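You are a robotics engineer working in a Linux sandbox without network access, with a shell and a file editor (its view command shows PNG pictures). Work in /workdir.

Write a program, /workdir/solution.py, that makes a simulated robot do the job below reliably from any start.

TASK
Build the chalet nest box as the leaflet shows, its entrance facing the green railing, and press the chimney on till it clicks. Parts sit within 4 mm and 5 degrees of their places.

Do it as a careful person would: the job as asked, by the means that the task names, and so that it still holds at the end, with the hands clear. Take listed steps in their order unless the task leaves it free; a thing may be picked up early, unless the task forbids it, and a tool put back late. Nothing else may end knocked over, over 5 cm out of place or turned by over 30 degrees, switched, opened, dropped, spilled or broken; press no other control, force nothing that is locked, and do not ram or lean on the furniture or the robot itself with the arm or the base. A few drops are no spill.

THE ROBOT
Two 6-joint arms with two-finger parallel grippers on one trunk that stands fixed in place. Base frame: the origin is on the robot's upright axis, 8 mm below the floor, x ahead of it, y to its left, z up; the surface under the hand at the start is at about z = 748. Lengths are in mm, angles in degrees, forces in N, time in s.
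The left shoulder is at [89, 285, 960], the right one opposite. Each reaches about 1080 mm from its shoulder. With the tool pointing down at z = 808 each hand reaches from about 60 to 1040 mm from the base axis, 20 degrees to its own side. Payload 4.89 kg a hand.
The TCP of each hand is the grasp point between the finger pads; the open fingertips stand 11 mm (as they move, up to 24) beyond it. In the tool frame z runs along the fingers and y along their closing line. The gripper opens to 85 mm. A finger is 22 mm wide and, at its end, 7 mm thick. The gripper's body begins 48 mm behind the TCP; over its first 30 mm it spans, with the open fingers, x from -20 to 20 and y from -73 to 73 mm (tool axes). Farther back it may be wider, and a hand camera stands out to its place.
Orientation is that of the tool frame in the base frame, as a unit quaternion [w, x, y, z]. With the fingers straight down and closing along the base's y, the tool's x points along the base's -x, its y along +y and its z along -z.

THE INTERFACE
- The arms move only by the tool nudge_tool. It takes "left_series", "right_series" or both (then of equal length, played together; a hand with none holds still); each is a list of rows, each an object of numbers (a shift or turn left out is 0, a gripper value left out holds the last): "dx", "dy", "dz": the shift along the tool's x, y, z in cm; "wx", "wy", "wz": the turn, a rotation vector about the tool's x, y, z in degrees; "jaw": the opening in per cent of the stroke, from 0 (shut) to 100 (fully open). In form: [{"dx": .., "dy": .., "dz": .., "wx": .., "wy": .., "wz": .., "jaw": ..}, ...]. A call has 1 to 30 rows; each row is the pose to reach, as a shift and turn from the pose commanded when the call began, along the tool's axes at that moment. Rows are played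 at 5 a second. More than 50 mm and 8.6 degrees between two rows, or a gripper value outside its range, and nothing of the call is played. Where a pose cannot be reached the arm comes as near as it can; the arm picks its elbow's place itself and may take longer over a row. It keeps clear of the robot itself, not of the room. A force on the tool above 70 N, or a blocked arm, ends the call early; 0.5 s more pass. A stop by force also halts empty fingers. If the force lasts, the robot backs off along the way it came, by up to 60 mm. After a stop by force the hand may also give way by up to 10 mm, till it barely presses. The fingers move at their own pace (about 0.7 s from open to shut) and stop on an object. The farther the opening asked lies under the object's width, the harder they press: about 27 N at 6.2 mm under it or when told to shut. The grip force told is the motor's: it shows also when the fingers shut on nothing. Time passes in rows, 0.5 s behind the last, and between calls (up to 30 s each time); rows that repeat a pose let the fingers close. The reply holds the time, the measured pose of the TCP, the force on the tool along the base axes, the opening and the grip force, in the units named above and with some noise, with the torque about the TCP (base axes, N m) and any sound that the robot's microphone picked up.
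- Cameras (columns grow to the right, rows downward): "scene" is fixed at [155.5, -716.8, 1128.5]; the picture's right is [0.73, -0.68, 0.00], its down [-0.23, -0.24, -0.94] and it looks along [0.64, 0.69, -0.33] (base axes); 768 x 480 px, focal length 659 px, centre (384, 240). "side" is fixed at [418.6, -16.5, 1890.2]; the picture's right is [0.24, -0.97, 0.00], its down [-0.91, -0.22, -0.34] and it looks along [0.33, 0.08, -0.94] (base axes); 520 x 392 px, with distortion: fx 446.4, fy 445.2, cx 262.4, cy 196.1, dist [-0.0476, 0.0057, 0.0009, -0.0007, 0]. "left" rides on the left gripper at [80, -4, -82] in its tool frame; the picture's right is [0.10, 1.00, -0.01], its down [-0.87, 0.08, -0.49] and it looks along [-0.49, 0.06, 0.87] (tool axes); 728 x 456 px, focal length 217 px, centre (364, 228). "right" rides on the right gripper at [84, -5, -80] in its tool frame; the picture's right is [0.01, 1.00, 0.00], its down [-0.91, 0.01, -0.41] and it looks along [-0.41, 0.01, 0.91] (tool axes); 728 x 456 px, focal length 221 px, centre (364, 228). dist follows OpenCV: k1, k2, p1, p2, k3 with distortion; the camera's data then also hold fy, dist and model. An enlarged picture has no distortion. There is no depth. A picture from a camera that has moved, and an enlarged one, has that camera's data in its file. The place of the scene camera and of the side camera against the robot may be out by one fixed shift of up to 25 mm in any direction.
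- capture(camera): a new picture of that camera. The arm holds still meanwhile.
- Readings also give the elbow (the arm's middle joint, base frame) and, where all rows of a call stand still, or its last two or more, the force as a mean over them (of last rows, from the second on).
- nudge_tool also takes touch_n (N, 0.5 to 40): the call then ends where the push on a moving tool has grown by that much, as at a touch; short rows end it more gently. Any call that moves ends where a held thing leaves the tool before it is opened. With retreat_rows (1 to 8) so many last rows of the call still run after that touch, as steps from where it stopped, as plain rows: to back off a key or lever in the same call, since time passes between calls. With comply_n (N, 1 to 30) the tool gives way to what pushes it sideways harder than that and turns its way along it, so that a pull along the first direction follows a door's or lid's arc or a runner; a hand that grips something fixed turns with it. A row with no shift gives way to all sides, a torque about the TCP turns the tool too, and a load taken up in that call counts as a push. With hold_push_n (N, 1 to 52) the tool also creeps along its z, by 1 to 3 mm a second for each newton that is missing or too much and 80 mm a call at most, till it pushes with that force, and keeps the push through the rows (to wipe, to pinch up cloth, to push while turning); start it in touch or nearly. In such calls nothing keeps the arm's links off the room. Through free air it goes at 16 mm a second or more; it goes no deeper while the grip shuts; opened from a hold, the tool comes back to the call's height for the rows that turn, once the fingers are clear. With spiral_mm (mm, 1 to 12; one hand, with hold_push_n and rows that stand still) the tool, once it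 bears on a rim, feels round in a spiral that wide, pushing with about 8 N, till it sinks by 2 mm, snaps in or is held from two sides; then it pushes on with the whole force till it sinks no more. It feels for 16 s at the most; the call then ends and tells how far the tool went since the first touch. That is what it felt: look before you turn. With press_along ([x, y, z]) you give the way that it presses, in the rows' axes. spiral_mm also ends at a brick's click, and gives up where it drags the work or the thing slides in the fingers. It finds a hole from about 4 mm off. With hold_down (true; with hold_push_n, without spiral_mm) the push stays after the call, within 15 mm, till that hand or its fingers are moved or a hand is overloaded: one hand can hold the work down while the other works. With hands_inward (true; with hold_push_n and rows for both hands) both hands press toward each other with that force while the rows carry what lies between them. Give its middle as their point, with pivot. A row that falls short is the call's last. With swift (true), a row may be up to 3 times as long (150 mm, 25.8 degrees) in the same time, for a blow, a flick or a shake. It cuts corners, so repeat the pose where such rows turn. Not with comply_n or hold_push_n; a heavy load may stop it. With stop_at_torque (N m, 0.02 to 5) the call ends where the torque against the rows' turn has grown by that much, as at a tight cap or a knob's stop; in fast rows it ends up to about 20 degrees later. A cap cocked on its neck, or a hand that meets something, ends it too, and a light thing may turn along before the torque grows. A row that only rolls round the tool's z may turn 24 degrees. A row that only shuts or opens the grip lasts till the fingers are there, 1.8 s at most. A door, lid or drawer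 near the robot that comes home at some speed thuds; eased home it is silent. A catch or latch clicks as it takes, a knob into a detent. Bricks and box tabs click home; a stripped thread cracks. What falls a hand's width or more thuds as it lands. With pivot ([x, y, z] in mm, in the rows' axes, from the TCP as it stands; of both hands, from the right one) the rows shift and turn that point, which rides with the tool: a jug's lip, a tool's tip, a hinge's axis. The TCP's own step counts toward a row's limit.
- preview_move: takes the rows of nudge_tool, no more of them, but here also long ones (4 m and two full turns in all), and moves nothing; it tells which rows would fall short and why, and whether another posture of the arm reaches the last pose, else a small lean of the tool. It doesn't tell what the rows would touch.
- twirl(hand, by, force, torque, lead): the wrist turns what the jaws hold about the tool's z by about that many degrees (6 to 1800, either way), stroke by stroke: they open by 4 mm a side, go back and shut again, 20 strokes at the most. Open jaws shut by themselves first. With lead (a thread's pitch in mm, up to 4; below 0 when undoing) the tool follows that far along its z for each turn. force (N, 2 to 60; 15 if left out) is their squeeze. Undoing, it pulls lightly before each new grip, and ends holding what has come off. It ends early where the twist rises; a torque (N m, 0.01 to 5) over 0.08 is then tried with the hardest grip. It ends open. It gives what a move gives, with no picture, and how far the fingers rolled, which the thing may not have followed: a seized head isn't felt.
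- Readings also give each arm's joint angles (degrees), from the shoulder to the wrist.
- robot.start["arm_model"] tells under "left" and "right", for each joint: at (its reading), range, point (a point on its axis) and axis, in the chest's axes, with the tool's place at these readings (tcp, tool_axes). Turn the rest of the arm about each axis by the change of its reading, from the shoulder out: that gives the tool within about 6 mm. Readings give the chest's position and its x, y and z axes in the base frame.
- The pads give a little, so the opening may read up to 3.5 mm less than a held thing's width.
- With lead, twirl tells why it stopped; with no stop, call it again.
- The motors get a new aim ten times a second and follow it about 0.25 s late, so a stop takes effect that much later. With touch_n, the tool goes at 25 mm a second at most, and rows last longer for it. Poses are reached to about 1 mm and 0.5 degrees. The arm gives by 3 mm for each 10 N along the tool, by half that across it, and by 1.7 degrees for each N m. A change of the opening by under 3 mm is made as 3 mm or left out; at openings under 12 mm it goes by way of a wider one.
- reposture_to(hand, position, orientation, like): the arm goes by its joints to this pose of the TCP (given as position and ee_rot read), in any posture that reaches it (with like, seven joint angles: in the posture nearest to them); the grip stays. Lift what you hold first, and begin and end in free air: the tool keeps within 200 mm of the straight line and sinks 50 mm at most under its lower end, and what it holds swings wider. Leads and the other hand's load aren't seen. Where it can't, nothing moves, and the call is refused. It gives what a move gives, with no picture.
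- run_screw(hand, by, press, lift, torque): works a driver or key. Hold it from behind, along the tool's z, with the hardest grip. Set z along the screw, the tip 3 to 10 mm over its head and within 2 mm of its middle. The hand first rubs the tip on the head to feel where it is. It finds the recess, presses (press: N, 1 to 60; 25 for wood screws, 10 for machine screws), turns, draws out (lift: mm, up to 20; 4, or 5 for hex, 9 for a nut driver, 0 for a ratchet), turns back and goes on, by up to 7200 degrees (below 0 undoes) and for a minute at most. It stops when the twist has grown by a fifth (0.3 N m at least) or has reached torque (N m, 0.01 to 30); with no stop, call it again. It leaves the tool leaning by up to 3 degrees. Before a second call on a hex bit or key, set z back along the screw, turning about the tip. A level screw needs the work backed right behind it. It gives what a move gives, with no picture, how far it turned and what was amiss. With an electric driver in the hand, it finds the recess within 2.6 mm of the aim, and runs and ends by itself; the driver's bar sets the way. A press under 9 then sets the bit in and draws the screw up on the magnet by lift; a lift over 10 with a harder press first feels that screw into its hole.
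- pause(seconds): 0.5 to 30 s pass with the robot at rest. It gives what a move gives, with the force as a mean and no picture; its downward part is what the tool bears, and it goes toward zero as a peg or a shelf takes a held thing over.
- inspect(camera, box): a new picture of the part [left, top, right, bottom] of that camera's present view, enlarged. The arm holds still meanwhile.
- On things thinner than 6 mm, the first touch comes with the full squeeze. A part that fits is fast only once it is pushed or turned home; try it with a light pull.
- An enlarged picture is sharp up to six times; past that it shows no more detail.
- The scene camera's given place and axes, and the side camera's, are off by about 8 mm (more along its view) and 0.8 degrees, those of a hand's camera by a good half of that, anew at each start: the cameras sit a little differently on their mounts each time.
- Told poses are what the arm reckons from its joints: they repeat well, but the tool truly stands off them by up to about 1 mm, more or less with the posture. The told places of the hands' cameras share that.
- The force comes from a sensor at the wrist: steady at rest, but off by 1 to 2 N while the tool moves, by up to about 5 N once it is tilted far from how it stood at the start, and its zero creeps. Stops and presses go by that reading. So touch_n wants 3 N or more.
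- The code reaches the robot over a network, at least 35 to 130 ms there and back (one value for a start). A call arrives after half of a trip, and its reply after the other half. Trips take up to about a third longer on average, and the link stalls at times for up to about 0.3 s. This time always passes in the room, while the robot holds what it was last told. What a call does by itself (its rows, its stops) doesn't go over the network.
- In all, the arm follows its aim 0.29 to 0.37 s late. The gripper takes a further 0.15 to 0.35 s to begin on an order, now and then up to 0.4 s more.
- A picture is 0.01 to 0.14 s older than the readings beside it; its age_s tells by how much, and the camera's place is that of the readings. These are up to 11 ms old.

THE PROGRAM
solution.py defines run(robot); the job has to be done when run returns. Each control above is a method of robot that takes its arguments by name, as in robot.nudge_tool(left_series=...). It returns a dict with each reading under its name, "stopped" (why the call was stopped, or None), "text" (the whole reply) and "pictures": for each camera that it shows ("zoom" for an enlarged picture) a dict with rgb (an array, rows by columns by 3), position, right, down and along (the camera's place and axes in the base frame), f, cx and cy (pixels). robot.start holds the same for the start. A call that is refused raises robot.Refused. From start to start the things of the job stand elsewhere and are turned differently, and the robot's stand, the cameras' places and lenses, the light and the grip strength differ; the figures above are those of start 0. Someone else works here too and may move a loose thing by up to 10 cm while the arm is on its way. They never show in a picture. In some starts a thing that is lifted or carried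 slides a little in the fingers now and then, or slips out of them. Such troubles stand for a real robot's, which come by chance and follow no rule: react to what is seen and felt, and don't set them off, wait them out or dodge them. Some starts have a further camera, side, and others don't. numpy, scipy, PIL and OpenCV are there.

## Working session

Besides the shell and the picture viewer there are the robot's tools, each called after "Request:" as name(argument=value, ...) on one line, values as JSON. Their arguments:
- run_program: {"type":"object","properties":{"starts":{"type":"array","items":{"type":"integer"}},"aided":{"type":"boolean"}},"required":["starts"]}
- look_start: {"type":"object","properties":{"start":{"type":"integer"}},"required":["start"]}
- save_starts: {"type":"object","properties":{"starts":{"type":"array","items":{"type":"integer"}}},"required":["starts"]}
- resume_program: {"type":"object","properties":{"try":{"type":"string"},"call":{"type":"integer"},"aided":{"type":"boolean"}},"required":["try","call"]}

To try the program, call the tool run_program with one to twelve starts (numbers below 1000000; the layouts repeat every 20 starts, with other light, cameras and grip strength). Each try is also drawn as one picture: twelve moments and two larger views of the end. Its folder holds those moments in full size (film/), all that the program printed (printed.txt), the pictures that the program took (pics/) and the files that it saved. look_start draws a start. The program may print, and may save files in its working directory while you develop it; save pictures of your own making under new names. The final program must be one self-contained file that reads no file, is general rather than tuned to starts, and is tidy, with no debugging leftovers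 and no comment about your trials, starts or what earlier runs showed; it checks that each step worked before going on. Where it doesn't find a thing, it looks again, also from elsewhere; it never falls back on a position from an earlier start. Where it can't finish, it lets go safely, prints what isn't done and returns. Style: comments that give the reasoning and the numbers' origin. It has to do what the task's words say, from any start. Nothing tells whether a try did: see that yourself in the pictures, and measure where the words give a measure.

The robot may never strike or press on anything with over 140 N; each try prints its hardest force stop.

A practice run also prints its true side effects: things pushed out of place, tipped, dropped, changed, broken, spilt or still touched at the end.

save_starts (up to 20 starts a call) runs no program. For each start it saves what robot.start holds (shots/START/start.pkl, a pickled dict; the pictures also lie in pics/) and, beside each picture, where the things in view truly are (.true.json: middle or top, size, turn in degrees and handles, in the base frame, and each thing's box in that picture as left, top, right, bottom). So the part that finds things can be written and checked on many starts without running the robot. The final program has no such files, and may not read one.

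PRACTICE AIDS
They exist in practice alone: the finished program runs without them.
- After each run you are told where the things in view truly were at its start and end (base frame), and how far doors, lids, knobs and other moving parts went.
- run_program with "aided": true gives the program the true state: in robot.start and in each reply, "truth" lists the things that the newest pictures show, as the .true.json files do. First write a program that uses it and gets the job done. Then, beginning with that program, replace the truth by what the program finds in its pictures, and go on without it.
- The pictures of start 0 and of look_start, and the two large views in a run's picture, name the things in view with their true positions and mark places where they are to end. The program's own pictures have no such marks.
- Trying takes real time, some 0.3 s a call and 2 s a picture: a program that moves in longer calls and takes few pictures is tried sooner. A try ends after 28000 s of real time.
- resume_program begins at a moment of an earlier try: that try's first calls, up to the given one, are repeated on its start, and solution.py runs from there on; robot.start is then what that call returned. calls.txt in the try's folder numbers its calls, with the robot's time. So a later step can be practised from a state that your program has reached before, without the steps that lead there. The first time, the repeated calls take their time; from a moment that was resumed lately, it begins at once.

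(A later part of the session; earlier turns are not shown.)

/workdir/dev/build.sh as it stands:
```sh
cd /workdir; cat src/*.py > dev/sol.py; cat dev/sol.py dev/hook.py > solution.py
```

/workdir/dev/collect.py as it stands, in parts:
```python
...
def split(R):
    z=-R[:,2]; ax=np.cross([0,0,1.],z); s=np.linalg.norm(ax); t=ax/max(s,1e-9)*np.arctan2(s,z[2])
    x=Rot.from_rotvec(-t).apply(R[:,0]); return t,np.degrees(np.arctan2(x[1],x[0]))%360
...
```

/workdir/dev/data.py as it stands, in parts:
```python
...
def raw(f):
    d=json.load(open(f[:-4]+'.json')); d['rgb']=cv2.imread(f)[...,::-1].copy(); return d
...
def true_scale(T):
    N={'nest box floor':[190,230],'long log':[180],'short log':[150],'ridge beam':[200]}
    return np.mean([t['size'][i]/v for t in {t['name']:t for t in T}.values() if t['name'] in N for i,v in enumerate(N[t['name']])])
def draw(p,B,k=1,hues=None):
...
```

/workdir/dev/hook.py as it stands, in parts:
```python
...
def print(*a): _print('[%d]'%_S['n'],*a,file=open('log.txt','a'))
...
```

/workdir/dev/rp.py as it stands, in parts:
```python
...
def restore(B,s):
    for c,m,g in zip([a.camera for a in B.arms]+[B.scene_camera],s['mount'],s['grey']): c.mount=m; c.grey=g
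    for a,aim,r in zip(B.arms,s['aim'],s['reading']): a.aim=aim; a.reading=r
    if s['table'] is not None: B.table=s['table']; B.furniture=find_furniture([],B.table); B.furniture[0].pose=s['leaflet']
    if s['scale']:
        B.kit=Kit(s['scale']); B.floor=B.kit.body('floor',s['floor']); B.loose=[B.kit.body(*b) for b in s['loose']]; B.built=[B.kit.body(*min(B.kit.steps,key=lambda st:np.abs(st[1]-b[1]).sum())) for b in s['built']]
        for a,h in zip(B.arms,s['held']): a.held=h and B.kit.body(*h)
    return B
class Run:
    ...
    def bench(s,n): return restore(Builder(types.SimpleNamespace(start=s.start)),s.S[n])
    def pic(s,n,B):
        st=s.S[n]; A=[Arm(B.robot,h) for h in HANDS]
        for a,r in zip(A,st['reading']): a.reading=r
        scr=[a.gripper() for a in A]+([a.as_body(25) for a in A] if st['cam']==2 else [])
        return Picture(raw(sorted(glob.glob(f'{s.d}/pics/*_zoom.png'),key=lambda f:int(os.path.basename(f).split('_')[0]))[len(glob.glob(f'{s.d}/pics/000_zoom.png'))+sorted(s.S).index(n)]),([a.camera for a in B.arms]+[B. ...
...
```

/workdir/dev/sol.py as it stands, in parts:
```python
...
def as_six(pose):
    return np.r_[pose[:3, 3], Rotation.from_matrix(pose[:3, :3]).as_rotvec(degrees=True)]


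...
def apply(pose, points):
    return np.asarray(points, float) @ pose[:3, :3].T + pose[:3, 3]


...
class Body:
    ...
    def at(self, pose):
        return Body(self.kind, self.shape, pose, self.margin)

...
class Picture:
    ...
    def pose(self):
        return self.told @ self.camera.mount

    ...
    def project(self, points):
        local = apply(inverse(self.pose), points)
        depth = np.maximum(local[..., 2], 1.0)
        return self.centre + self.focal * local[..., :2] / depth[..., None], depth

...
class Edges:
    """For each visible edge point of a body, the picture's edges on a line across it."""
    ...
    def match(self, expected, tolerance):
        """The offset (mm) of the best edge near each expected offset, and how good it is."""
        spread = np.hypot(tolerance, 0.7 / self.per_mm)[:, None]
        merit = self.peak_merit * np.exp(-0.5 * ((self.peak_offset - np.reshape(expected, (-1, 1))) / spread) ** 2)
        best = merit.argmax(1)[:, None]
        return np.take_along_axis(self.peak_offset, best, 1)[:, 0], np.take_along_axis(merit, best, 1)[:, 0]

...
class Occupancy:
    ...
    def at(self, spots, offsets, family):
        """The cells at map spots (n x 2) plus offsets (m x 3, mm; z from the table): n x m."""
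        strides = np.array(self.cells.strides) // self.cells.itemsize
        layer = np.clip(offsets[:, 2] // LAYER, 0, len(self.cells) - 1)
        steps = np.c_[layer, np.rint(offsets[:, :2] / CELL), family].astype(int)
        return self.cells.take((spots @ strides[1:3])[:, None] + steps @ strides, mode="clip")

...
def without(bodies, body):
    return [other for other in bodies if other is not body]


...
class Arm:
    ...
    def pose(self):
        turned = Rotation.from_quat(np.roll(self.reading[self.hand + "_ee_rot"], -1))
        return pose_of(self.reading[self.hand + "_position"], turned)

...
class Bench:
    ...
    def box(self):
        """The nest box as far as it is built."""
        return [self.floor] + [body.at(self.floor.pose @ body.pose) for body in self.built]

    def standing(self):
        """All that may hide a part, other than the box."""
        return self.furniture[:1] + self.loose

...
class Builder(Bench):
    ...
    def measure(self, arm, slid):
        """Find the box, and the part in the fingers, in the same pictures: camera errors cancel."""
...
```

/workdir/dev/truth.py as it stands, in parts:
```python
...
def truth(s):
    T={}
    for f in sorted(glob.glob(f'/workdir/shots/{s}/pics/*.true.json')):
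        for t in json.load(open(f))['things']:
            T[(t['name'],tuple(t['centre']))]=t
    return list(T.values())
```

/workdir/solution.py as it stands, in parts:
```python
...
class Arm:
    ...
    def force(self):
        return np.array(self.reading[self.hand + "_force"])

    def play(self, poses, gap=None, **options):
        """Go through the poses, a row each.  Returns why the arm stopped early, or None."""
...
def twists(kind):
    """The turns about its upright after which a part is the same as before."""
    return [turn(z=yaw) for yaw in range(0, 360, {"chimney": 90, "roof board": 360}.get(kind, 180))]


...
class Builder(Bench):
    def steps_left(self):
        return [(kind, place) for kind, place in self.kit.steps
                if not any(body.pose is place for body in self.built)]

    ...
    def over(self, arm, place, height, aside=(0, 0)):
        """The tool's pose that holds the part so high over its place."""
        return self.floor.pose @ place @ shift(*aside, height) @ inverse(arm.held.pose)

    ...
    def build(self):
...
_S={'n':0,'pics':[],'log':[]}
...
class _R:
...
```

View /workdir/v/a.jpg

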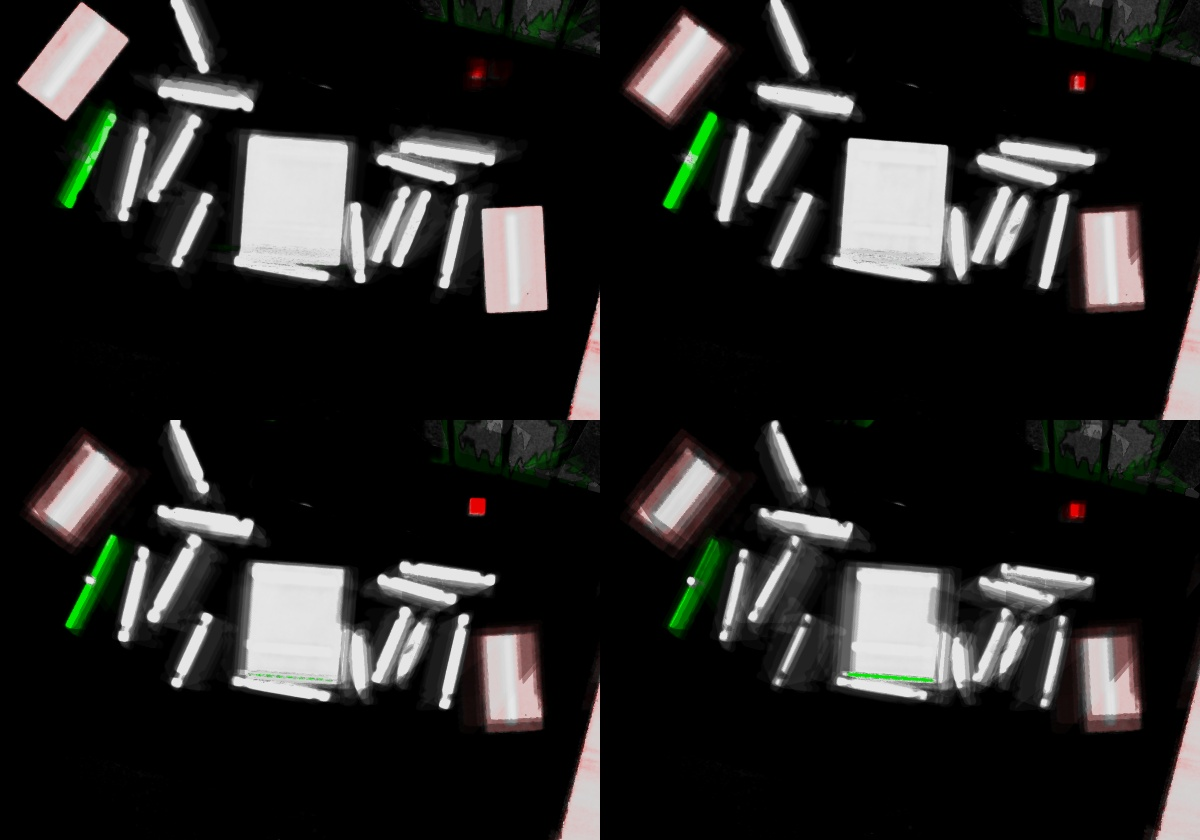

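```bash
cd /workdir && grep -v '^$' runs/008_start3/printed.txt | sed -n 1,40p | cut -c1-200; python dev/rp.py 008_3 83 84 99 100
```

```text
numpy/_core/fromnumeric.py:3860: RuntimeWarning: Mean of empty slice.
  return _methods._mean(a, axis=axis, dtype=dtype,
numpy/_core/_methods.py:144: RuntimeWarning: invalid value encountered in scalar divide
  ret = ret.dtype.type(ret / rcount)
[37] survey scale 0.944 table [723.9 115.7 747.9  13.5] leaflet [205.8  64.8   0. ] missing ['chimney'] [array([ 7.3,  0.9,  3.6, -0.2, -0.3, -0.3]), array([ 0.8,  0.9,  6.4,  0.1, -0.1, -0.1]), array
[37] PICK long log [ 695.3 -161.4  766.8] right cost 23 pitch -0 lean 0 [-0.   0.  38.2] t 48.5
[43]   picked d [-0.3 -0.  -0.   0.  -0.  -0. ] gap 13.2 sup 0.88
[46]   meas floor [0.4 0.  0.3 0.2] held [ 0.4 -0.5 -0.3 -0.3  0.1  0. ] sup 0.75
[49]   meas floor [ 0.2 -0.1  0.2 -0.1] held [-0.1  0.3  0.5 -0.3  0.   0. ] sup 0.74
[51]   down [ 0.1  0.  -0.1  0.1  0.2 -0.2] F [-1.2 -1.   7.6]
[55]   confirm 0.81 [ 0.2  0.3 -0.1  0.6 -0.1 -0. ]
[55] PICK long log [683.2 362.  766.8] left cost 10 pitch -0 lean 0 [ 0.  -0.  38.2] t 69.1
[62]   picked d [ 0.  -0.   0.1  0.   0.   0.1] gap 13.2 sup 0.90
[65]   meas floor [-0.2  0.1 -0.4 -0.1] held [ 0.5 -0.1  0.1 -0.  -0.  -0.1] sup 0.78
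[68]   meas floor [ 0.1  0.3 -0.1 -0. ] held [ 0.1 -0.2  0.  -0.1 -0.   0. ] sup 0.77
[70]   down [-0.   0.2  0.4  0.1 -0.2  0.1] F [-0.3 -0.1  0.4]
[74]   confirm 0.76 [-0.2 -0.7  0.2 -1.3  0.   0.2]
[74] PICK short log [561.8 238.9 766.9] left cost 16 pitch -0 lean 0 [-0.   0.  38.2] t 114.8
[80]   picked d [-0.2  0.   0.1 -0.  -0.  -0.1] gap 13.2 sup 0.86
[83]   meas floor [-0.6  0.2  0.2  0.1] held [-0.2  1.3 -0.1 -0.   0.3  0.8] sup 0.63
[86]   meas floor [0.1 0.  0.2 0.1] held [-0.2  0.4  0.2 -0.1  0.1  0.5] sup 0.66
[88]   down [-0.8  1.3  4.2  0.5 -0.3  0.1] F [1.4 2.1 0.5]
[91]   meas floor [-0.1 -0.6 -0.   0.1] held [ 0.6  0.1  0.4 -0.2 -2.9  0.2] sup 0.68
[93]   down [-0.8  0.   5.3 -0.1 -0.4 -0.1] F [-0.1  0.6 -0.9]
[96]   meas floor [3.3 1.2 0.  0.5] held [ 1.  -0.   0.4 -0.2 -3.3 -0.1] sup 0.60
[98]   down [ 0.8  1.4  8.8 -0.2  0.3  0.3] F [ 0.3 -0.1  1. ]
[101]   meas floor [ 0.2 -0.1 -0.1 -0. ] held [ 0.  -0.1  0.  -0.1  0.7  0.2] sup 0.67
[103]   down [-0.8 -0.7  8.2 -0.1 -0.  -0. ] F [ 0.3 -0.1 -0.7]
[106]   meas floor [0.5 0.1 0.2 0. ] held [ 1.1 -0.1  0.6 -0.2 -3.3 -0.3] sup 0.68
[108]   down [ 0.9 -1.  14.7 -0.  -0.4 -0.4] F [ 0.4 -0.7 -0.3]
[111]   meas floor [-0.2  0.1 -0.3  0. ] held [ 1.2 -0.3  0.1 -0.1 -3.6 -0.2] sup 0.67
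[113]   down [-1.2  1.4  7.2 -0.   0.2  0.2] F [ 1.1 -0.4 -1.4]
[113] trouble: the short log does not go into its place
[113] not finished: the short log does not go into its place
[113] END cpu 26
```

View /workdir/v/a.jpg

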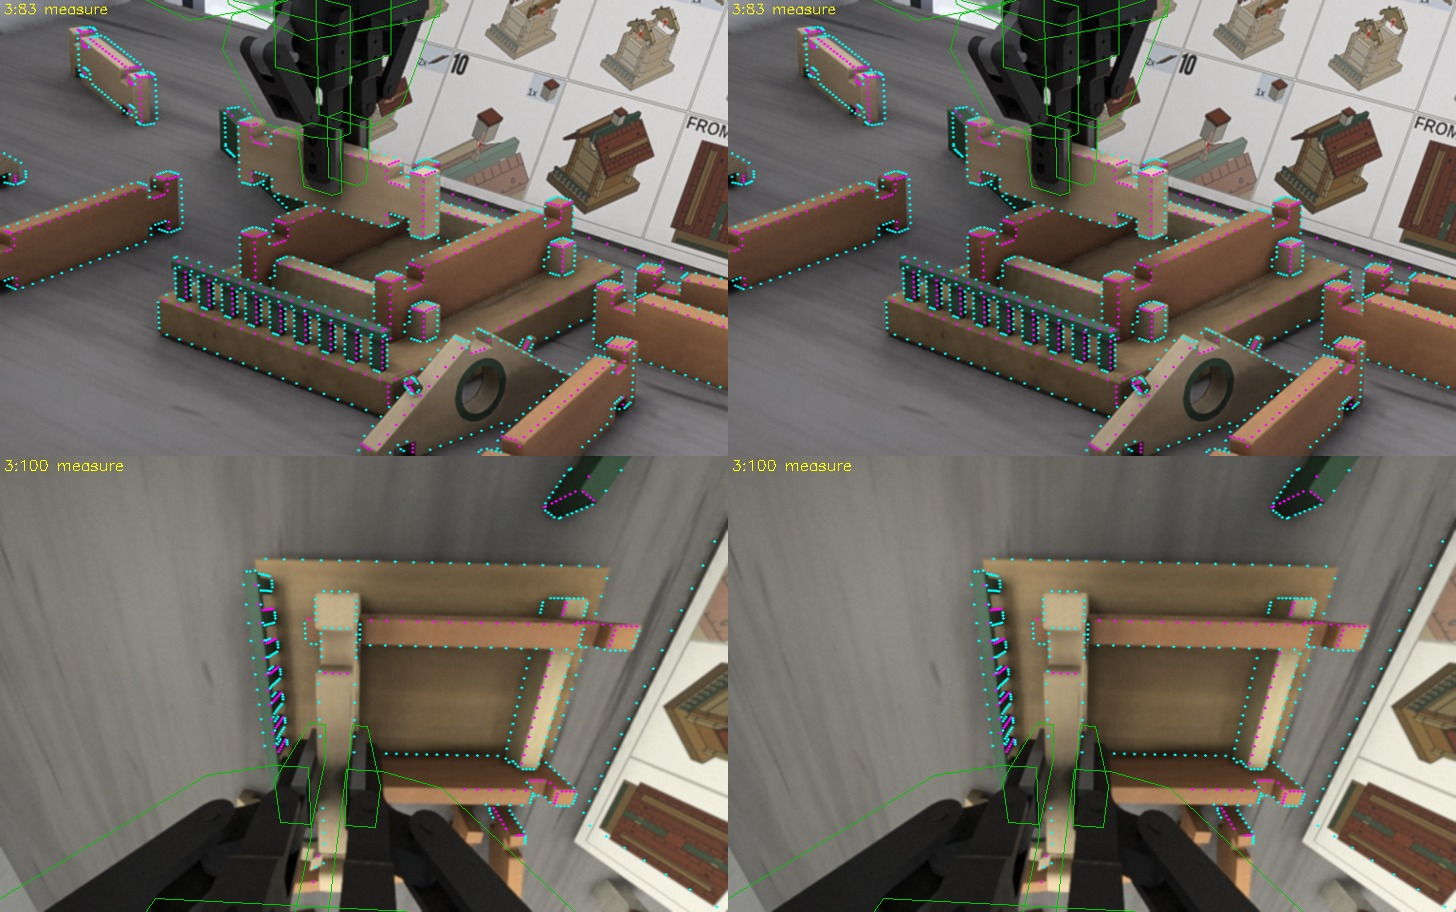

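```bash
cd /workdir && cat > dev/zoomv.py <<'E'
from rp import *
# usage: run n x0 y0 x1 y1 k  [n x0 ...]
R=Run(sys.argv[1]); x0,y0,x1,y1,k=map(int,sys.argv[2:7]); ims=[]
for a in sys.argv[7:]:
    n=int(a.rstrip('p')); B=R.bench(n); p=R.pic(n,B)
    if a[-1]=='p': p.screens=[]
    im=draw(p,[] if a[-1]=='p' else B.standing()+B.box()+[a.held.at(a.pose@a.held.pose) for a in B.arms if a.held],k)
    ims.append(im[y0*k:y1*k,x0*k:x1*k])
cv2.imwrite('v/a.jpg',np.hstack(ims),[1,92])
E
python dev/zoomv.py 008_3 260 100 430 400 3 45 82 90
```

```text
(no output)
```

View /workdir/v/a.jpg

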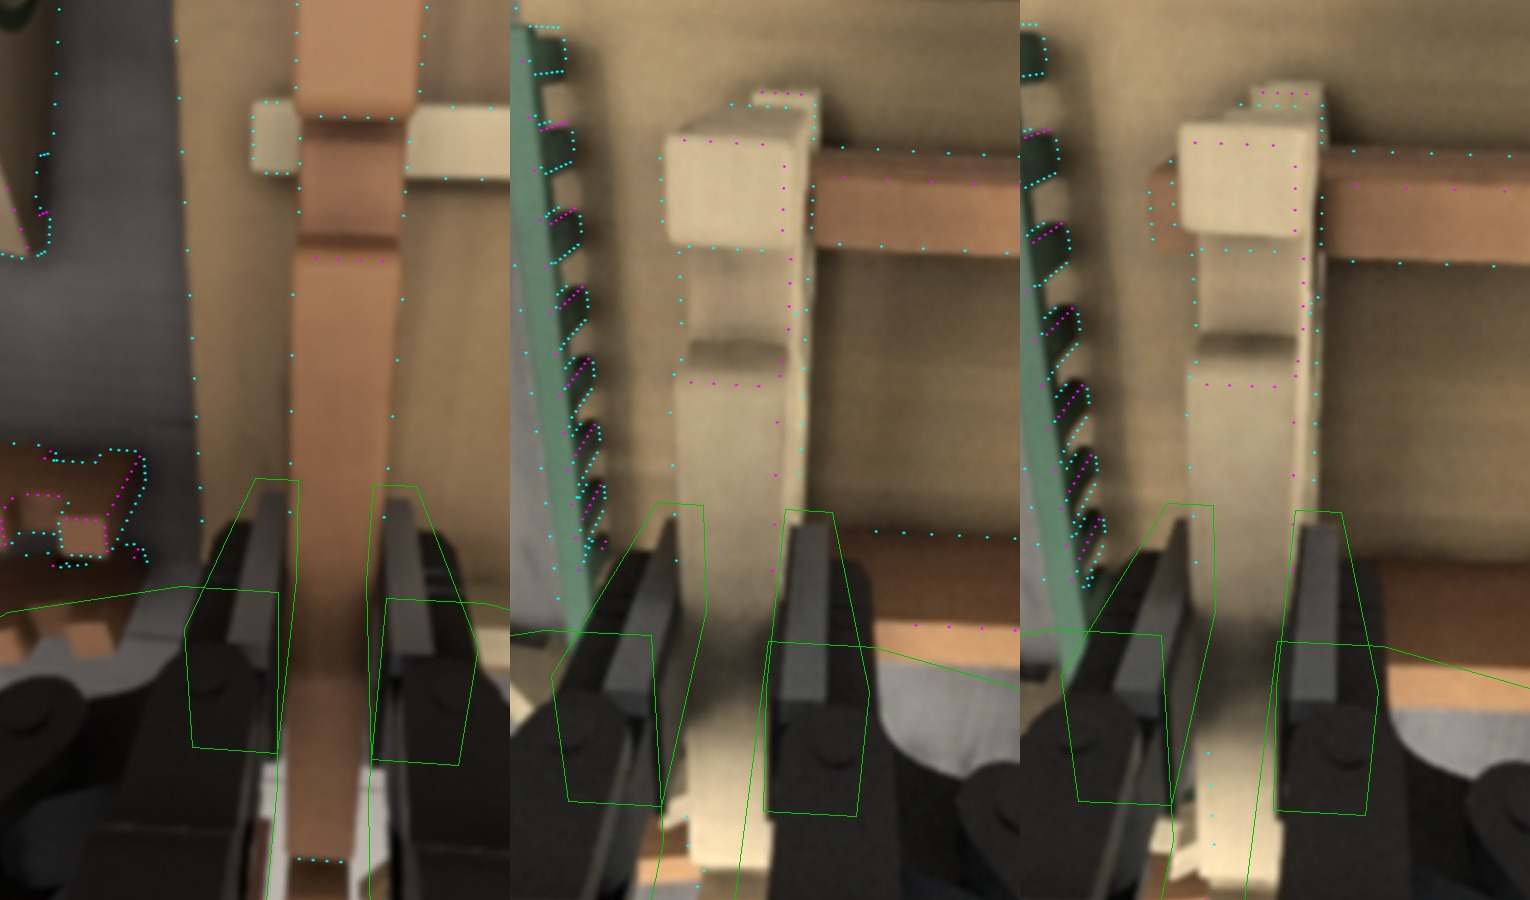

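```bash
cd /workdir && cat > dev/st_meas.py <<'E'
import re,sys,glob,os,numpy as np
def v(s): return np.array(s.split(),float)
for d in sys.argv[1:]:
    f=d+'/log.txt' if os.path.exists(d+'/log.txt') else d+'/printed.txt'
    out=[];cur=None
    for l in open(f):
        if 'PICK' in l:
            m=re.search(r'PICK (\w)\w* ?(\w*) .*\] (\w)',l); cur=dict(k=m[1]+m[3].upper(),h=np.zeros(6),down=[]); out.append(cur)
        elif 'meas' in l and not cur['down']: cur['h']+=v(re.search(r'held \[(.*?)\]',l)[1])
        elif ' down [' in l: cur['down'].append(v(re.search(r'down \[(.*?)\]',l)[1])[2])
    print(d[5:],' | '.join('%s %.1f %.1f %.1f%s'%(c['k'],c['h'][0],c['h'][1],c['h'][5],' '+str([float(x) for x in c['down']]) if len(c['down'])>1 else '') for c in out if c['down']))
E
python dev/st_meas.py runs/008* runs/007*
```

```text
008_start0 lT 0.1 -0.7 -0.1 | lT -0.2 0.2 0.2 | sT -0.6 -0.1 -0.2 | sT -0.4 -0.5 -0.1 | lT 0.2 0.1 0.1 | lT -0.3 -0.4 0.6 | sT 0.3 0.1 0.0
008_start1 lT 0.4 0.6 0.2 | lT -0.3 -0.2 0.4 | sT -2.4 1.0 0.2 [9.6, 17.4, 10.8, 9.6, 19.0, 1.2] | sT -0.6 -0.3 0.1 | lT 0.0 -0.8 0.2 | lT -0.5 -0.6 0.1 | sT 3.0 -0.6 0.4 | sT -0.2 -0.2 -0.1 | lT -0.4 -0.4 0.2 | lT 0.4 0.6 0.0 | eT 1.2 -1.1 0.4 | pT 1.1 0.6 -0.1 | rT -0.3 0.3 0.0 | rT 0.0 0.7 0.1 | rT 0.8 0.9 0.3 | cT 0.5 -0.5 0.0
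008_start10 lT -0.1 0.3 0.0 | lT 1.1 0.3 -0.1 [7.0, 0.1] | sT -0.4 0.0 -0.3 | sT 0.3 0.0 0.0 | lT -0.3 0.1 -0.2 | lT 0.1 0.9 -0.1 | sT -0.2 0.2 -0.1 | sT 0.3 0.2 -0.1 | lT 0.1 0.2 -0.1 | lT 0.1 0.0 0.2 | eT -0.5 -0.3 0.1Traceback (most recent call last):
  File "/workdir/dev/st_meas.py", line 9, in <module>
    elif 'meas' in l and not cur['down']: cur['h']+=v(re.search(r'held \[(.*?)\]',l)[1])
                                                      ~~~~~~~~~~~~~~~~~~~~~~~~~~~~~~^^^
TypeError: 'NoneType' object is not subscriptable
```

```bash
cd /workdir && sed -i "s/elif 'meas' in l/elif 'meas floor' in l/; s/.\*\\\\\] (\\\\w)/.*?\\\\] (\\\\w)/" dev/st_meas.py && python dev/st_meas.py runs/008* runs/007*
```

```text
008_start0 lR 0.1 -0.7 -0.1 | lL -0.2 0.2 0.2 | sR -0.6 -0.1 -0.2 | sR -0.4 -0.5 -0.1 | lL 0.2 0.1 0.1 | lL -0.3 -0.4 0.6 | sR 0.3 0.1 0.0
008_start1 lR 0.4 0.6 0.2 | lL -0.3 -0.2 0.4 | sR -2.4 1.0 0.2 [9.6, 17.4, 10.8, 9.6, 19.0, 1.2] | sL -0.6 -0.3 0.1 | lR 0.0 -0.8 0.2 | lL -0.5 -0.6 0.1 | sR 3.0 -0.6 0.4 | sL -0.2 -0.2 -0.1 | lR -0.4 -0.4 0.2 | lL 0.4 0.6 0.0 | eR 1.2 -1.1 0.4 | pL 1.1 0.6 -0.1 | rL -0.3 0.3 0.0 | rL 0.0 0.7 0.1 | rR 0.8 0.9 0.3 | cR 0.5 -0.5 0.0
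008_start10 lL -0.1 0.3 0.0 | lL 1.1 0.3 -0.1 [7.0, 0.1] | sR -0.4 0.0 -0.3 | sL 0.3 0.0 0.0 | lL -0.3 0.1 -0.2 | lR 0.1 0.9 -0.1 | sR -0.2 0.2 -0.1 | sL 0.3 0.2 -0.1 | lL 0.1 0.2 -0.1 | lL 0.1 0.0 0.2 | eR -0.5 -0.3 0.1
008_start14 lL 0.7 0.2 0.2
008_start2 lL 0.5 0.3 0.2 | lL -0.1 0.3 0.1 | sR 0.9 -0.3 0.2 | sL -0.9 0.4 0.2 | lR 0.4 0.7 0.0 | lL 0.2 -0.5 0.3 | sR 0.6 -0.2 0.1 [20.9, 21.1, 21.1, 21.1, 21.6, 21.3]
008_start3 lR 0.3 -0.2 0.0 | lL 0.6 -0.3 -0.1 | sL -0.4 1.7 1.3 [4.2, 5.3, 8.8, 8.2, 14.7, 7.2]
008_start6 lR -0.9 -0.5 0.2 | lL -0.8 0.0 0.2 | sL -0.7 0.4 0.6 | sR -0.3 0.9 0.4 [9.5, 9.3, 0.5] | lR -1.2 -0.9 0.3 | lL -0.3 0.1 0.1 | sL 0.9 -0.3 0.3
008_start8 lR -0.2 0.3 0.4 | lL 0.1 -0.4 0.2 | sL -0.6 0.0 -0.1 | sR 0.5 0.5 -0.2 | lL -0.7 0.3 0.3 | lL 0.2 -0.2 0.3 | sL 0.8 -0.1 0.0 | sR 0.4 0.6 -0.4 | lL -0.1 -0.1 0.1 | lL 0.0 0.6 0.2 | eL 0.8 0.1 0.3 | pL 0.4 -0.1 0.1 | rL -0.2 -0.1 -0.1 [4.5, 4.2, 8.2, 8.4, 8.2, 8.4]
007_start1 lR 0.7 0.0 0.1 | lL -0.6 0.3 0.6 | sR 2.5 -0.4 0.6 [10.9, 9.3, 10.9, 11.1, 1.6] | sL 0.3 0.2 0.0 | lR 2.8 0.1 -0.3 | lL -2.5 -0.3 0.1 | sR 0.3 0.0 -0.1 [20.5, 1.9]
007_start4 lL 0.7 -0.1 0.0 | lL -0.2 0.1 0.1 | sL -0.3 -0.7 0.1 | sR 0.1 -0.9 0.0 | lL 0.1 -0.2 0.1 | lL 0.7 0.2 0.3
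```

```bash
cd /workdir && cat > dev/t_meas.py <<'E'
from rp import *
def whisk(p,bodies,others,k,centre,w=240,h=300):
    im=cv2.resize(np.clip(p.rgb[...,::-1],0,255).astype(np.uint8),None,fx=k,fy=k,interpolation=cv2.INTER_CUBIC)
    for b in bodies:
        e=Edges(p,b,without(bodies,b)+others,1.5)
        if not e.count: continue
        off,m=e.match(0,0.5)
        for uv,a,o,mm,pm,l in zip(e.pixels,e.across,off,m,e.per_mm,e.outline):
            P=lambda q:tuple(((q+.5)*k*16-8).astype(int).tolist())
            cv2.circle(im,P(uv),20,((0,255,0) if l else (255,255,0)) if mm>.3 else (0,0,255) if l else (255,0,255),-1,cv2.LINE_AA,4)
    c=np.clip(p.project(centre)[0].astype(int),[w//2,h//2],p.size-[w//2,h//2])
    return im[(c[1]-h//2)*k:(c[1]+h//2)*k,(c[0]-w//2)*k:(c[0]+w//2)*k]
if __name__=='__main__':
    R=Run(sys.argv[1]); n=int(sys.argv[2]); B=R.bench(n); P=[R.pic(n,B),R.pic(n+1,B)]; q=list(P); B.look=B.watch=lambda *a,**k:q.pop(0)
    arm=[a for a in B.arms if a.held][0]; h=arm.held.pose; f=B.floor.pose
    print(B.measure(arm,10),as_six(inverse(f)@B.floor.pose),as_six(inverse(h)@arm.held.pose))
    part=arm.held.at(arm.pose@arm.held.pose)
    cv2.imwrite('v/a.jpg',np.hstack([whisk(P[0],B.box()+[part],B.standing(),3,apply(arm.pose,[30,0,20]),220),whisk(P[1],B.box()+[part],B.standing(),3,part.middle-[0,0,30],320)]),[1,90])
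E
grep -A8 'PICK short' runs/008_start1/printed.txt | head -12 | cut -c1-150; python dev/t_meas.py 008_3 82
```

```text
[73] PICK short log [ 605.9 -110.1  753.3] right cost 24 pitch -0 lean 0 [-0.   0.  38.9] t 87.5
[80]   picked d [-0.1  1.   0.1  0.  -0.   0. ] gap 14.0 sup 0.88
[83]   meas floor [ 0.5  0.  -0.7  0. ] held [-2.4  1.   1.2  0.1 -0.5  0.2] sup 0.78
[86]   meas floor [-0.3 -0.8  0.7 -0. ] held [-0.  -0.   1.   0.1  0.1  0. ] sup 0.81
[88]   down [-0.7 -0.4  9.6  0.4 -0.3  0.3] F [-0.1 -0.9  0.6]
[91]   meas floor [0.2 0.4 0.4 0. ] held [-0.1  0.3  0.2  0.1  0.   0.1] sup 0.80
[93]   down [-0.6  0.  17.4  0.   0.1 -0. ] F [ 0.4 -0.1  0.2]
[96]   meas floor [ 0.1  0.1 -0.1  0. ] held [ 0.2  0.2 -0.1  0.1 -0.1  0. ] sup 0.83
[98]   down [ 1.5  0.9 10.8  0.  -0.1 -0.1] F [ 0.6 -0.3  1. ]
--
[117] PICK short log [563.1 273.7 753.3] left cost 17 pitch -0 lean 0 [-0.   0.  38.9] t 110.7
[124]   picked d [ 0.3 -0.7  0.2  0.  -0.  -0. ] gap 14.0 sup 0.86
0.6313632363830671 [-0.6  0.2  0.2 -0.  -0.   0.1] [-0.2  1.3 -0.1 -0.   0.3  0.8]
```

View /workdir/v/a.jpg

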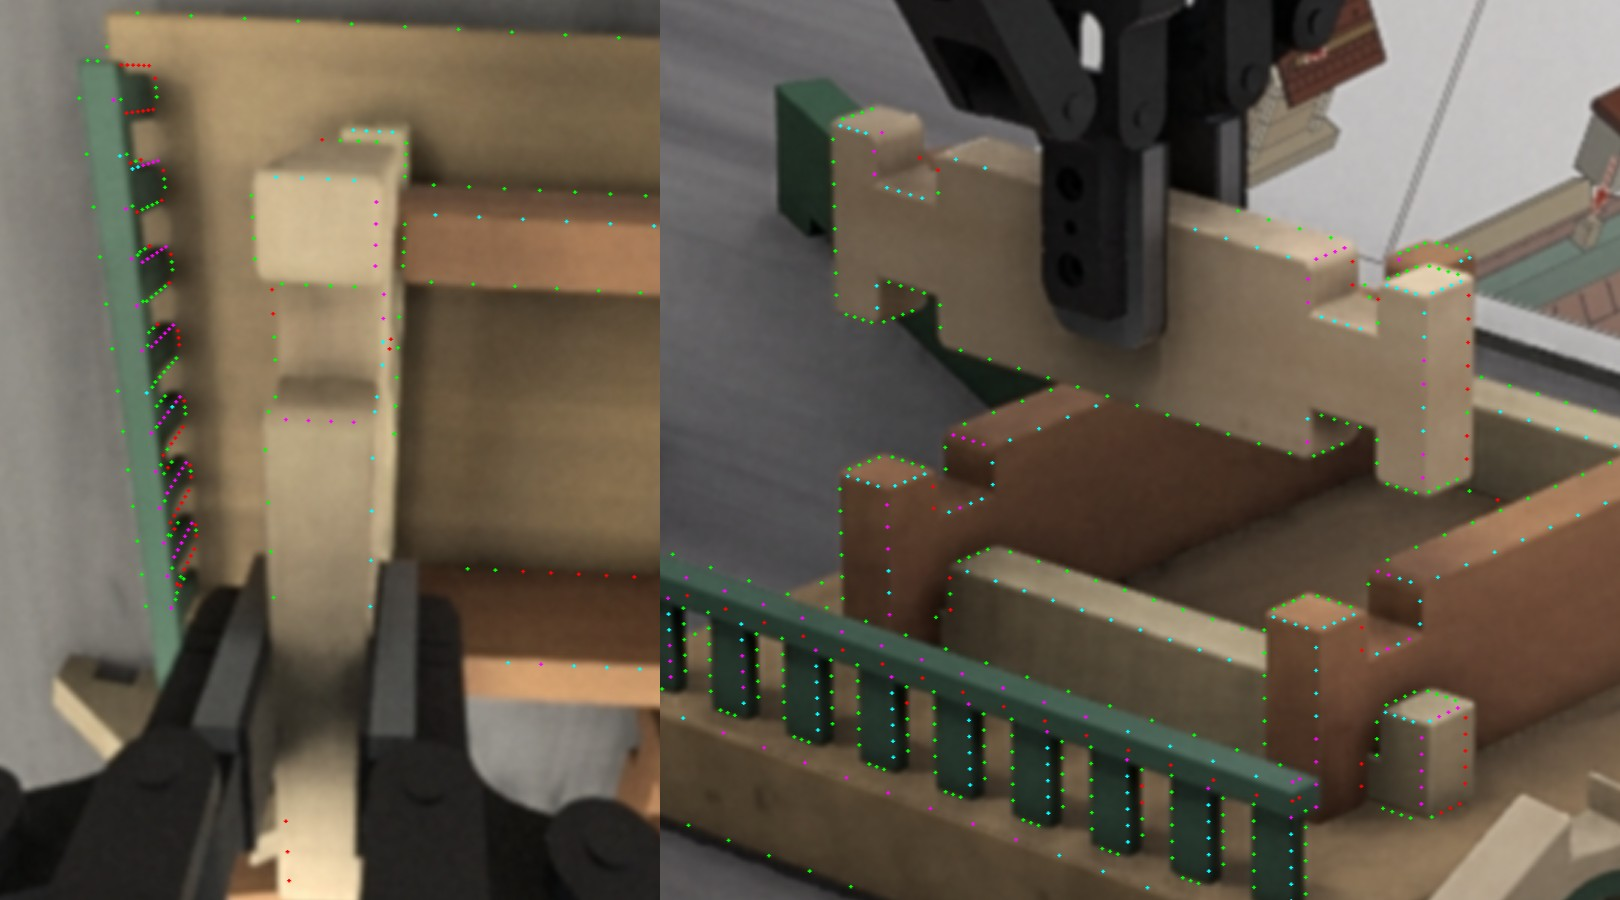

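```bash
cd /workdir && python dev/t_meas.py 008_1 90; python - <<'E'
import sys; sys.path.insert(0,'dev')
from rp import *
for s in (0,1,2,3,6,8,10,14):
    R=Run(f'008_{s}'); st=R.S[37] if 37 in R.S else R.S[min(n for n in R.S if R.S[n]['scale'])]
    T=truth(s); fl=[t for t in T if 'floor' in t['name']][0]
    print(s,'%.4f %.4f'%(st['scale'],true_scale(T)),'z %.1f %.1f'%(st['floor'][2,3],fl['foot_top_z'][0]),[t['size'] for t in T if t['name']=='short log'][0])
E
```

```text
0.8001641871686996 [ 0.2  0.4  0.4  0.  -0.   0. ] [-0.1  0.3  0.2  0.1  0.   0.1]
0 0.9822 0.9820 z 747.8 748.0 [147.0, 14.0, 39.0]
1 0.9914 0.9906 z 735.4 733.0 [149.0, 14.0, 40.0]
2 1.0386 1.0390 z 740.1 739.0 [156.0, 15.0, 42.0]
3 0.9441 0.9430 z 747.9 747.0 [141.0, 13.0, 38.0]
6 1.0781 1.0790 z 747.0 747.0 [162.0, 15.0, 43.0]
8 0.9709 0.9707 z 750.3 748.0 [146.0, 14.0, 39.0]
10 0.9591 0.9600 z 740.5 741.0 [144.0, 13.0, 38.0]
14 0.9792 0.9790 z 746.8 747.0 [147.0, 14.0, 39.0]
```

View /workdir/v/a.jpg

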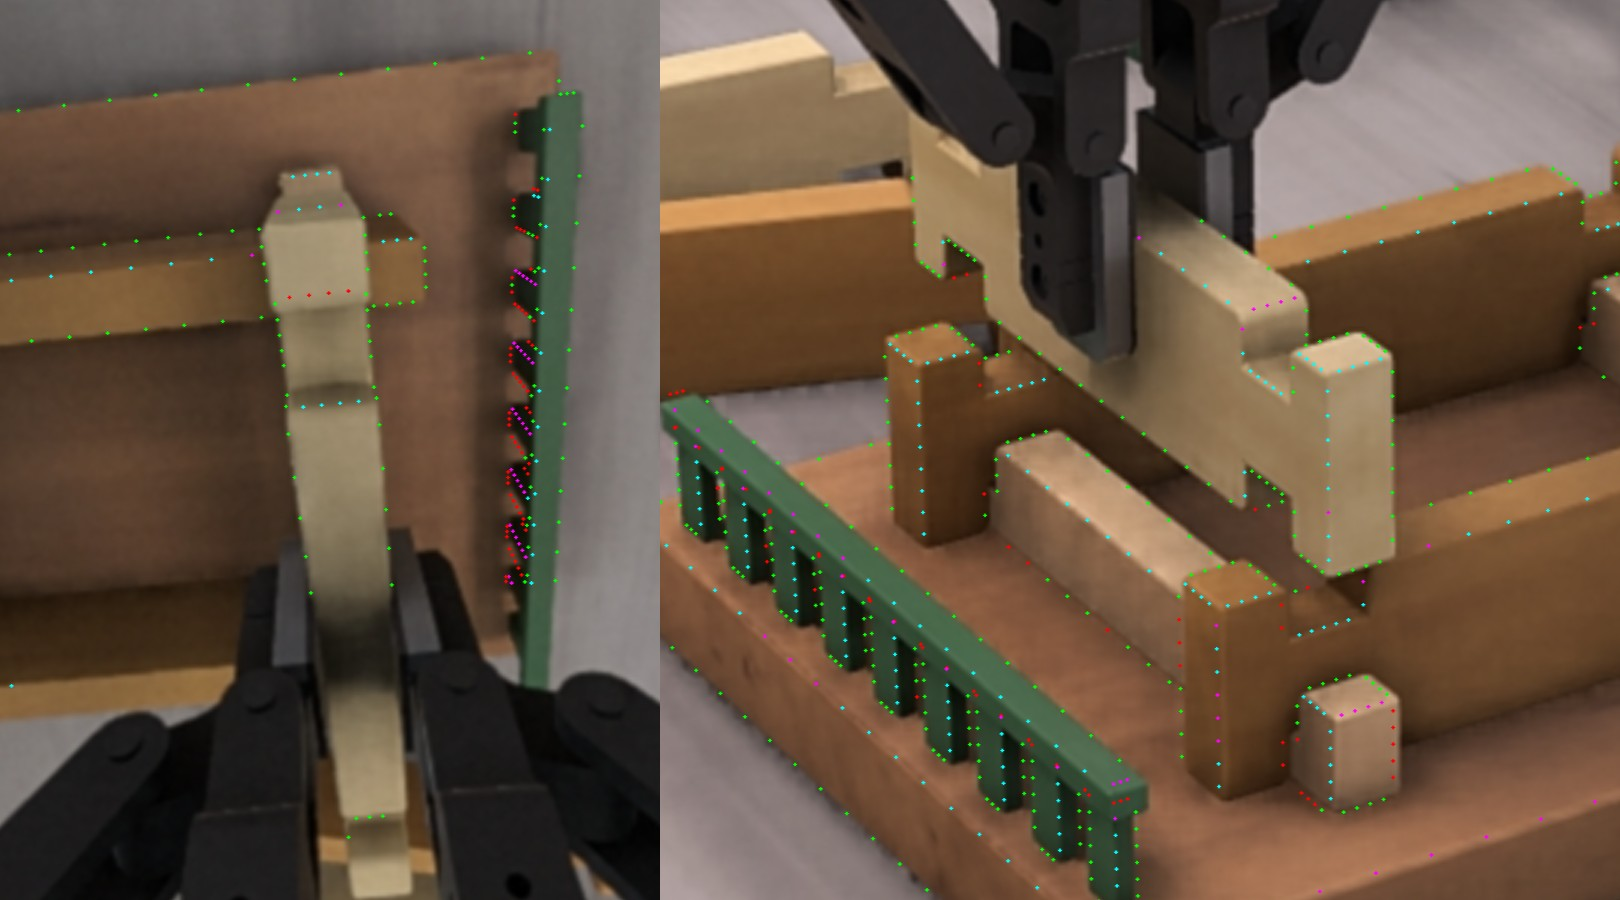

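```bash
cd /workdir && mkdir -p exp && cat > dev/resume.py <<'E'
# python dev/resume.py 008_3 83 exp/foo.py  -> solution.py that restores the state at that picture call and runs foo's go(B)
import os; os.system('sh /workdir/dev/build.sh')
from rp import *
import base64,inspect,zlib
R=Run(sys.argv[1]); n=int(sys.argv[2])
st={k:v for k,v in R.start.items() if k!='pictures'}
st['pictures']={c:dict(raw(f'{R.d}/pics/000_{c}.png')) for c in ('left','right','scene')}
for p in st['pictures'].values(): p['rgb']=p['rgb']*0
blob=base64.b64encode(zlib.compress(pickle.dumps((st,R.S[n]))))
open('solution.py','a').write(f'''
import base64,zlib
{inspect.getsource(restore)}
{open(sys.argv[3]).read()}
def run(robot):
    st,s=_pk.loads(zlib.decompress(base64.b64decode({blob!r})))
    r=_R(robot); r.start=st; _S['n']={n}
    go(restore(Builder(r),s))
''')
E
cat > exp/win.py <<'E'
def go(B):
    arm=[a for a in B.arms if a.held][0]; kind,place=B.steps_left()[0]
    place=min([place@t for t in twists(kind)],key=lambda p:np.abs(as_six(inverse(B.over(arm,p,0))@arm.pose)[3:]).sum())
    def rel(): return as_six(inverse(B.floor.pose@place)@arm.pose@arm.held.pose)
    for ax,ay in [(0,0),(0,1),(0,2),(0,-1),(0,-2),(1,0),(2,0),(3,0),(-1,0),(-2,0),(-3,0),(0,0)]:
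        arm.go(B.over(arm,place,24,(ax,ay)))
        print('aside',ax,ay,arm.force)
        for h in (12,10,9,8,7,5):
            arm.play([B.over(arm,place,h,(ax,ay))]*3)
            print('   h',h,rel(),'F',(B.floor.pose@place)[:3,:3].T@arm.force,'M',(100*(B.floor.pose@place)[:3,:3].T@arm.reading[arm.hand+'_moment']))
            if arm.force[2]>6: break
        arm.go(B.over(arm,place,24,(ax,ay)))
    B.measure(arm,4)
E
python dev/resume.py 008_3 83 exp/win.py; sed -n 80,90p runs/008_start3/calls.txt | cut -c1-150
```

```text
80 124.2 s nudge_tool
81 127.7 s nudge_tool
82 127.8 s inspect
83 127.8 s inspect
84 129.0 s nudge_tool
85 129.1 s inspect
86 129.1 s inspect
87 130.1 s nudge_tool
88 132.6 s nudge_tool
89 133.9 s nudge_tool
90 133.9 s inspect
```

Request:
resume_program(try="008_start3", call=83, aided=true)

```text
start 3: the program ran to its end; ended at 236 s after 94 calls; force stops 0; side effects: nb short1 is still touched; picture: runs/009_start3/film.png
truly, at the start (base frame, mm): nest box floor middle [745.0, 118.0, 772.0], turned -74.0 degrees; long log middle [849.0, -56.0, 766.0], turned -75.0 degrees; long log middle [900.0, -43.0, 766.0], turned -63.0 degrees; short log middle [590.0, 479.0, 766.0], turned -163.0 degrees; short log middle [562.0, 239.0, 766.0], turned -166.0 degrees; long log middle [683.0, 362.0, 766.0], turned 23.0 degrees; long log middle [695.0, -162.0, 766.0], turned 35.0 degrees; short log middle [799.0, 590.0, 766.0], turned -97.0 degrees; short log middle [929.0, -255.0, 766.0], turned 129.0 degrees; long log middle [714.0, -83.0, 766.0], turned 28.0 degrees; long log middle [627.0, 303.0, 766.0], turned 15.0 degrees; entrance gable middle [697.0, -28.0, 776.0], turned -174.0 degrees; plain gable middle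 [597.0, 434.0, 776.0], turned 25.0 degrees; ridge beam middle [800.0, 349.0, 768.0], turned -101.0 degrees; roof board middle [507.0, 596.0, 758.0], turned 122.0 degrees; roof board middle [684.0, -278.0, 758.0], turned -57.0 degrees
truly, at the end (base frame, mm): nest box floor middle [744.0, 118.0, 772.0], turned -74.0 degrees; long log middle [849.0, -56.0, 766.0], turned -75.0 degrees; long log middle [900.0, -43.0, 766.0], turned -63.0 degrees; short log middle [590.0, 479.0, 766.0], turned -163.0 degrees; short log middle [696.0, 105.0, 833.0], turned 106.0 degrees; long log middle [744.0, 172.0, 791.0], turned 16.0 degrees; long log middle [772.0, 72.0, 791.0], turned 16.0 degrees; short log middle [799.0, 590.0, 766.0], turned -97.0 degrees; short log middle [929.0, -255.0, 766.0], turned 129.0 degrees; long log middle [714.0, -83.0, 766.0], turned 28.0 degrees; long log middle [627.0, 303.0, 766.0], turned 15.0 degrees; entrance gable middle [697.0, -28.0, 776.0], turned -174.0 degrees; plain gable middle [597.0, 434.0, 776.0], turned 25.0 degrees; ridge beam middle [800.0, 349.0, 768.0], turned -101.0 degrees; roof board middle [507.0, 596.0, 758.0], turned 122.0 degrees; roof board middle [684.0, -278.0, 758.0], turned -57.0 degrees
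```

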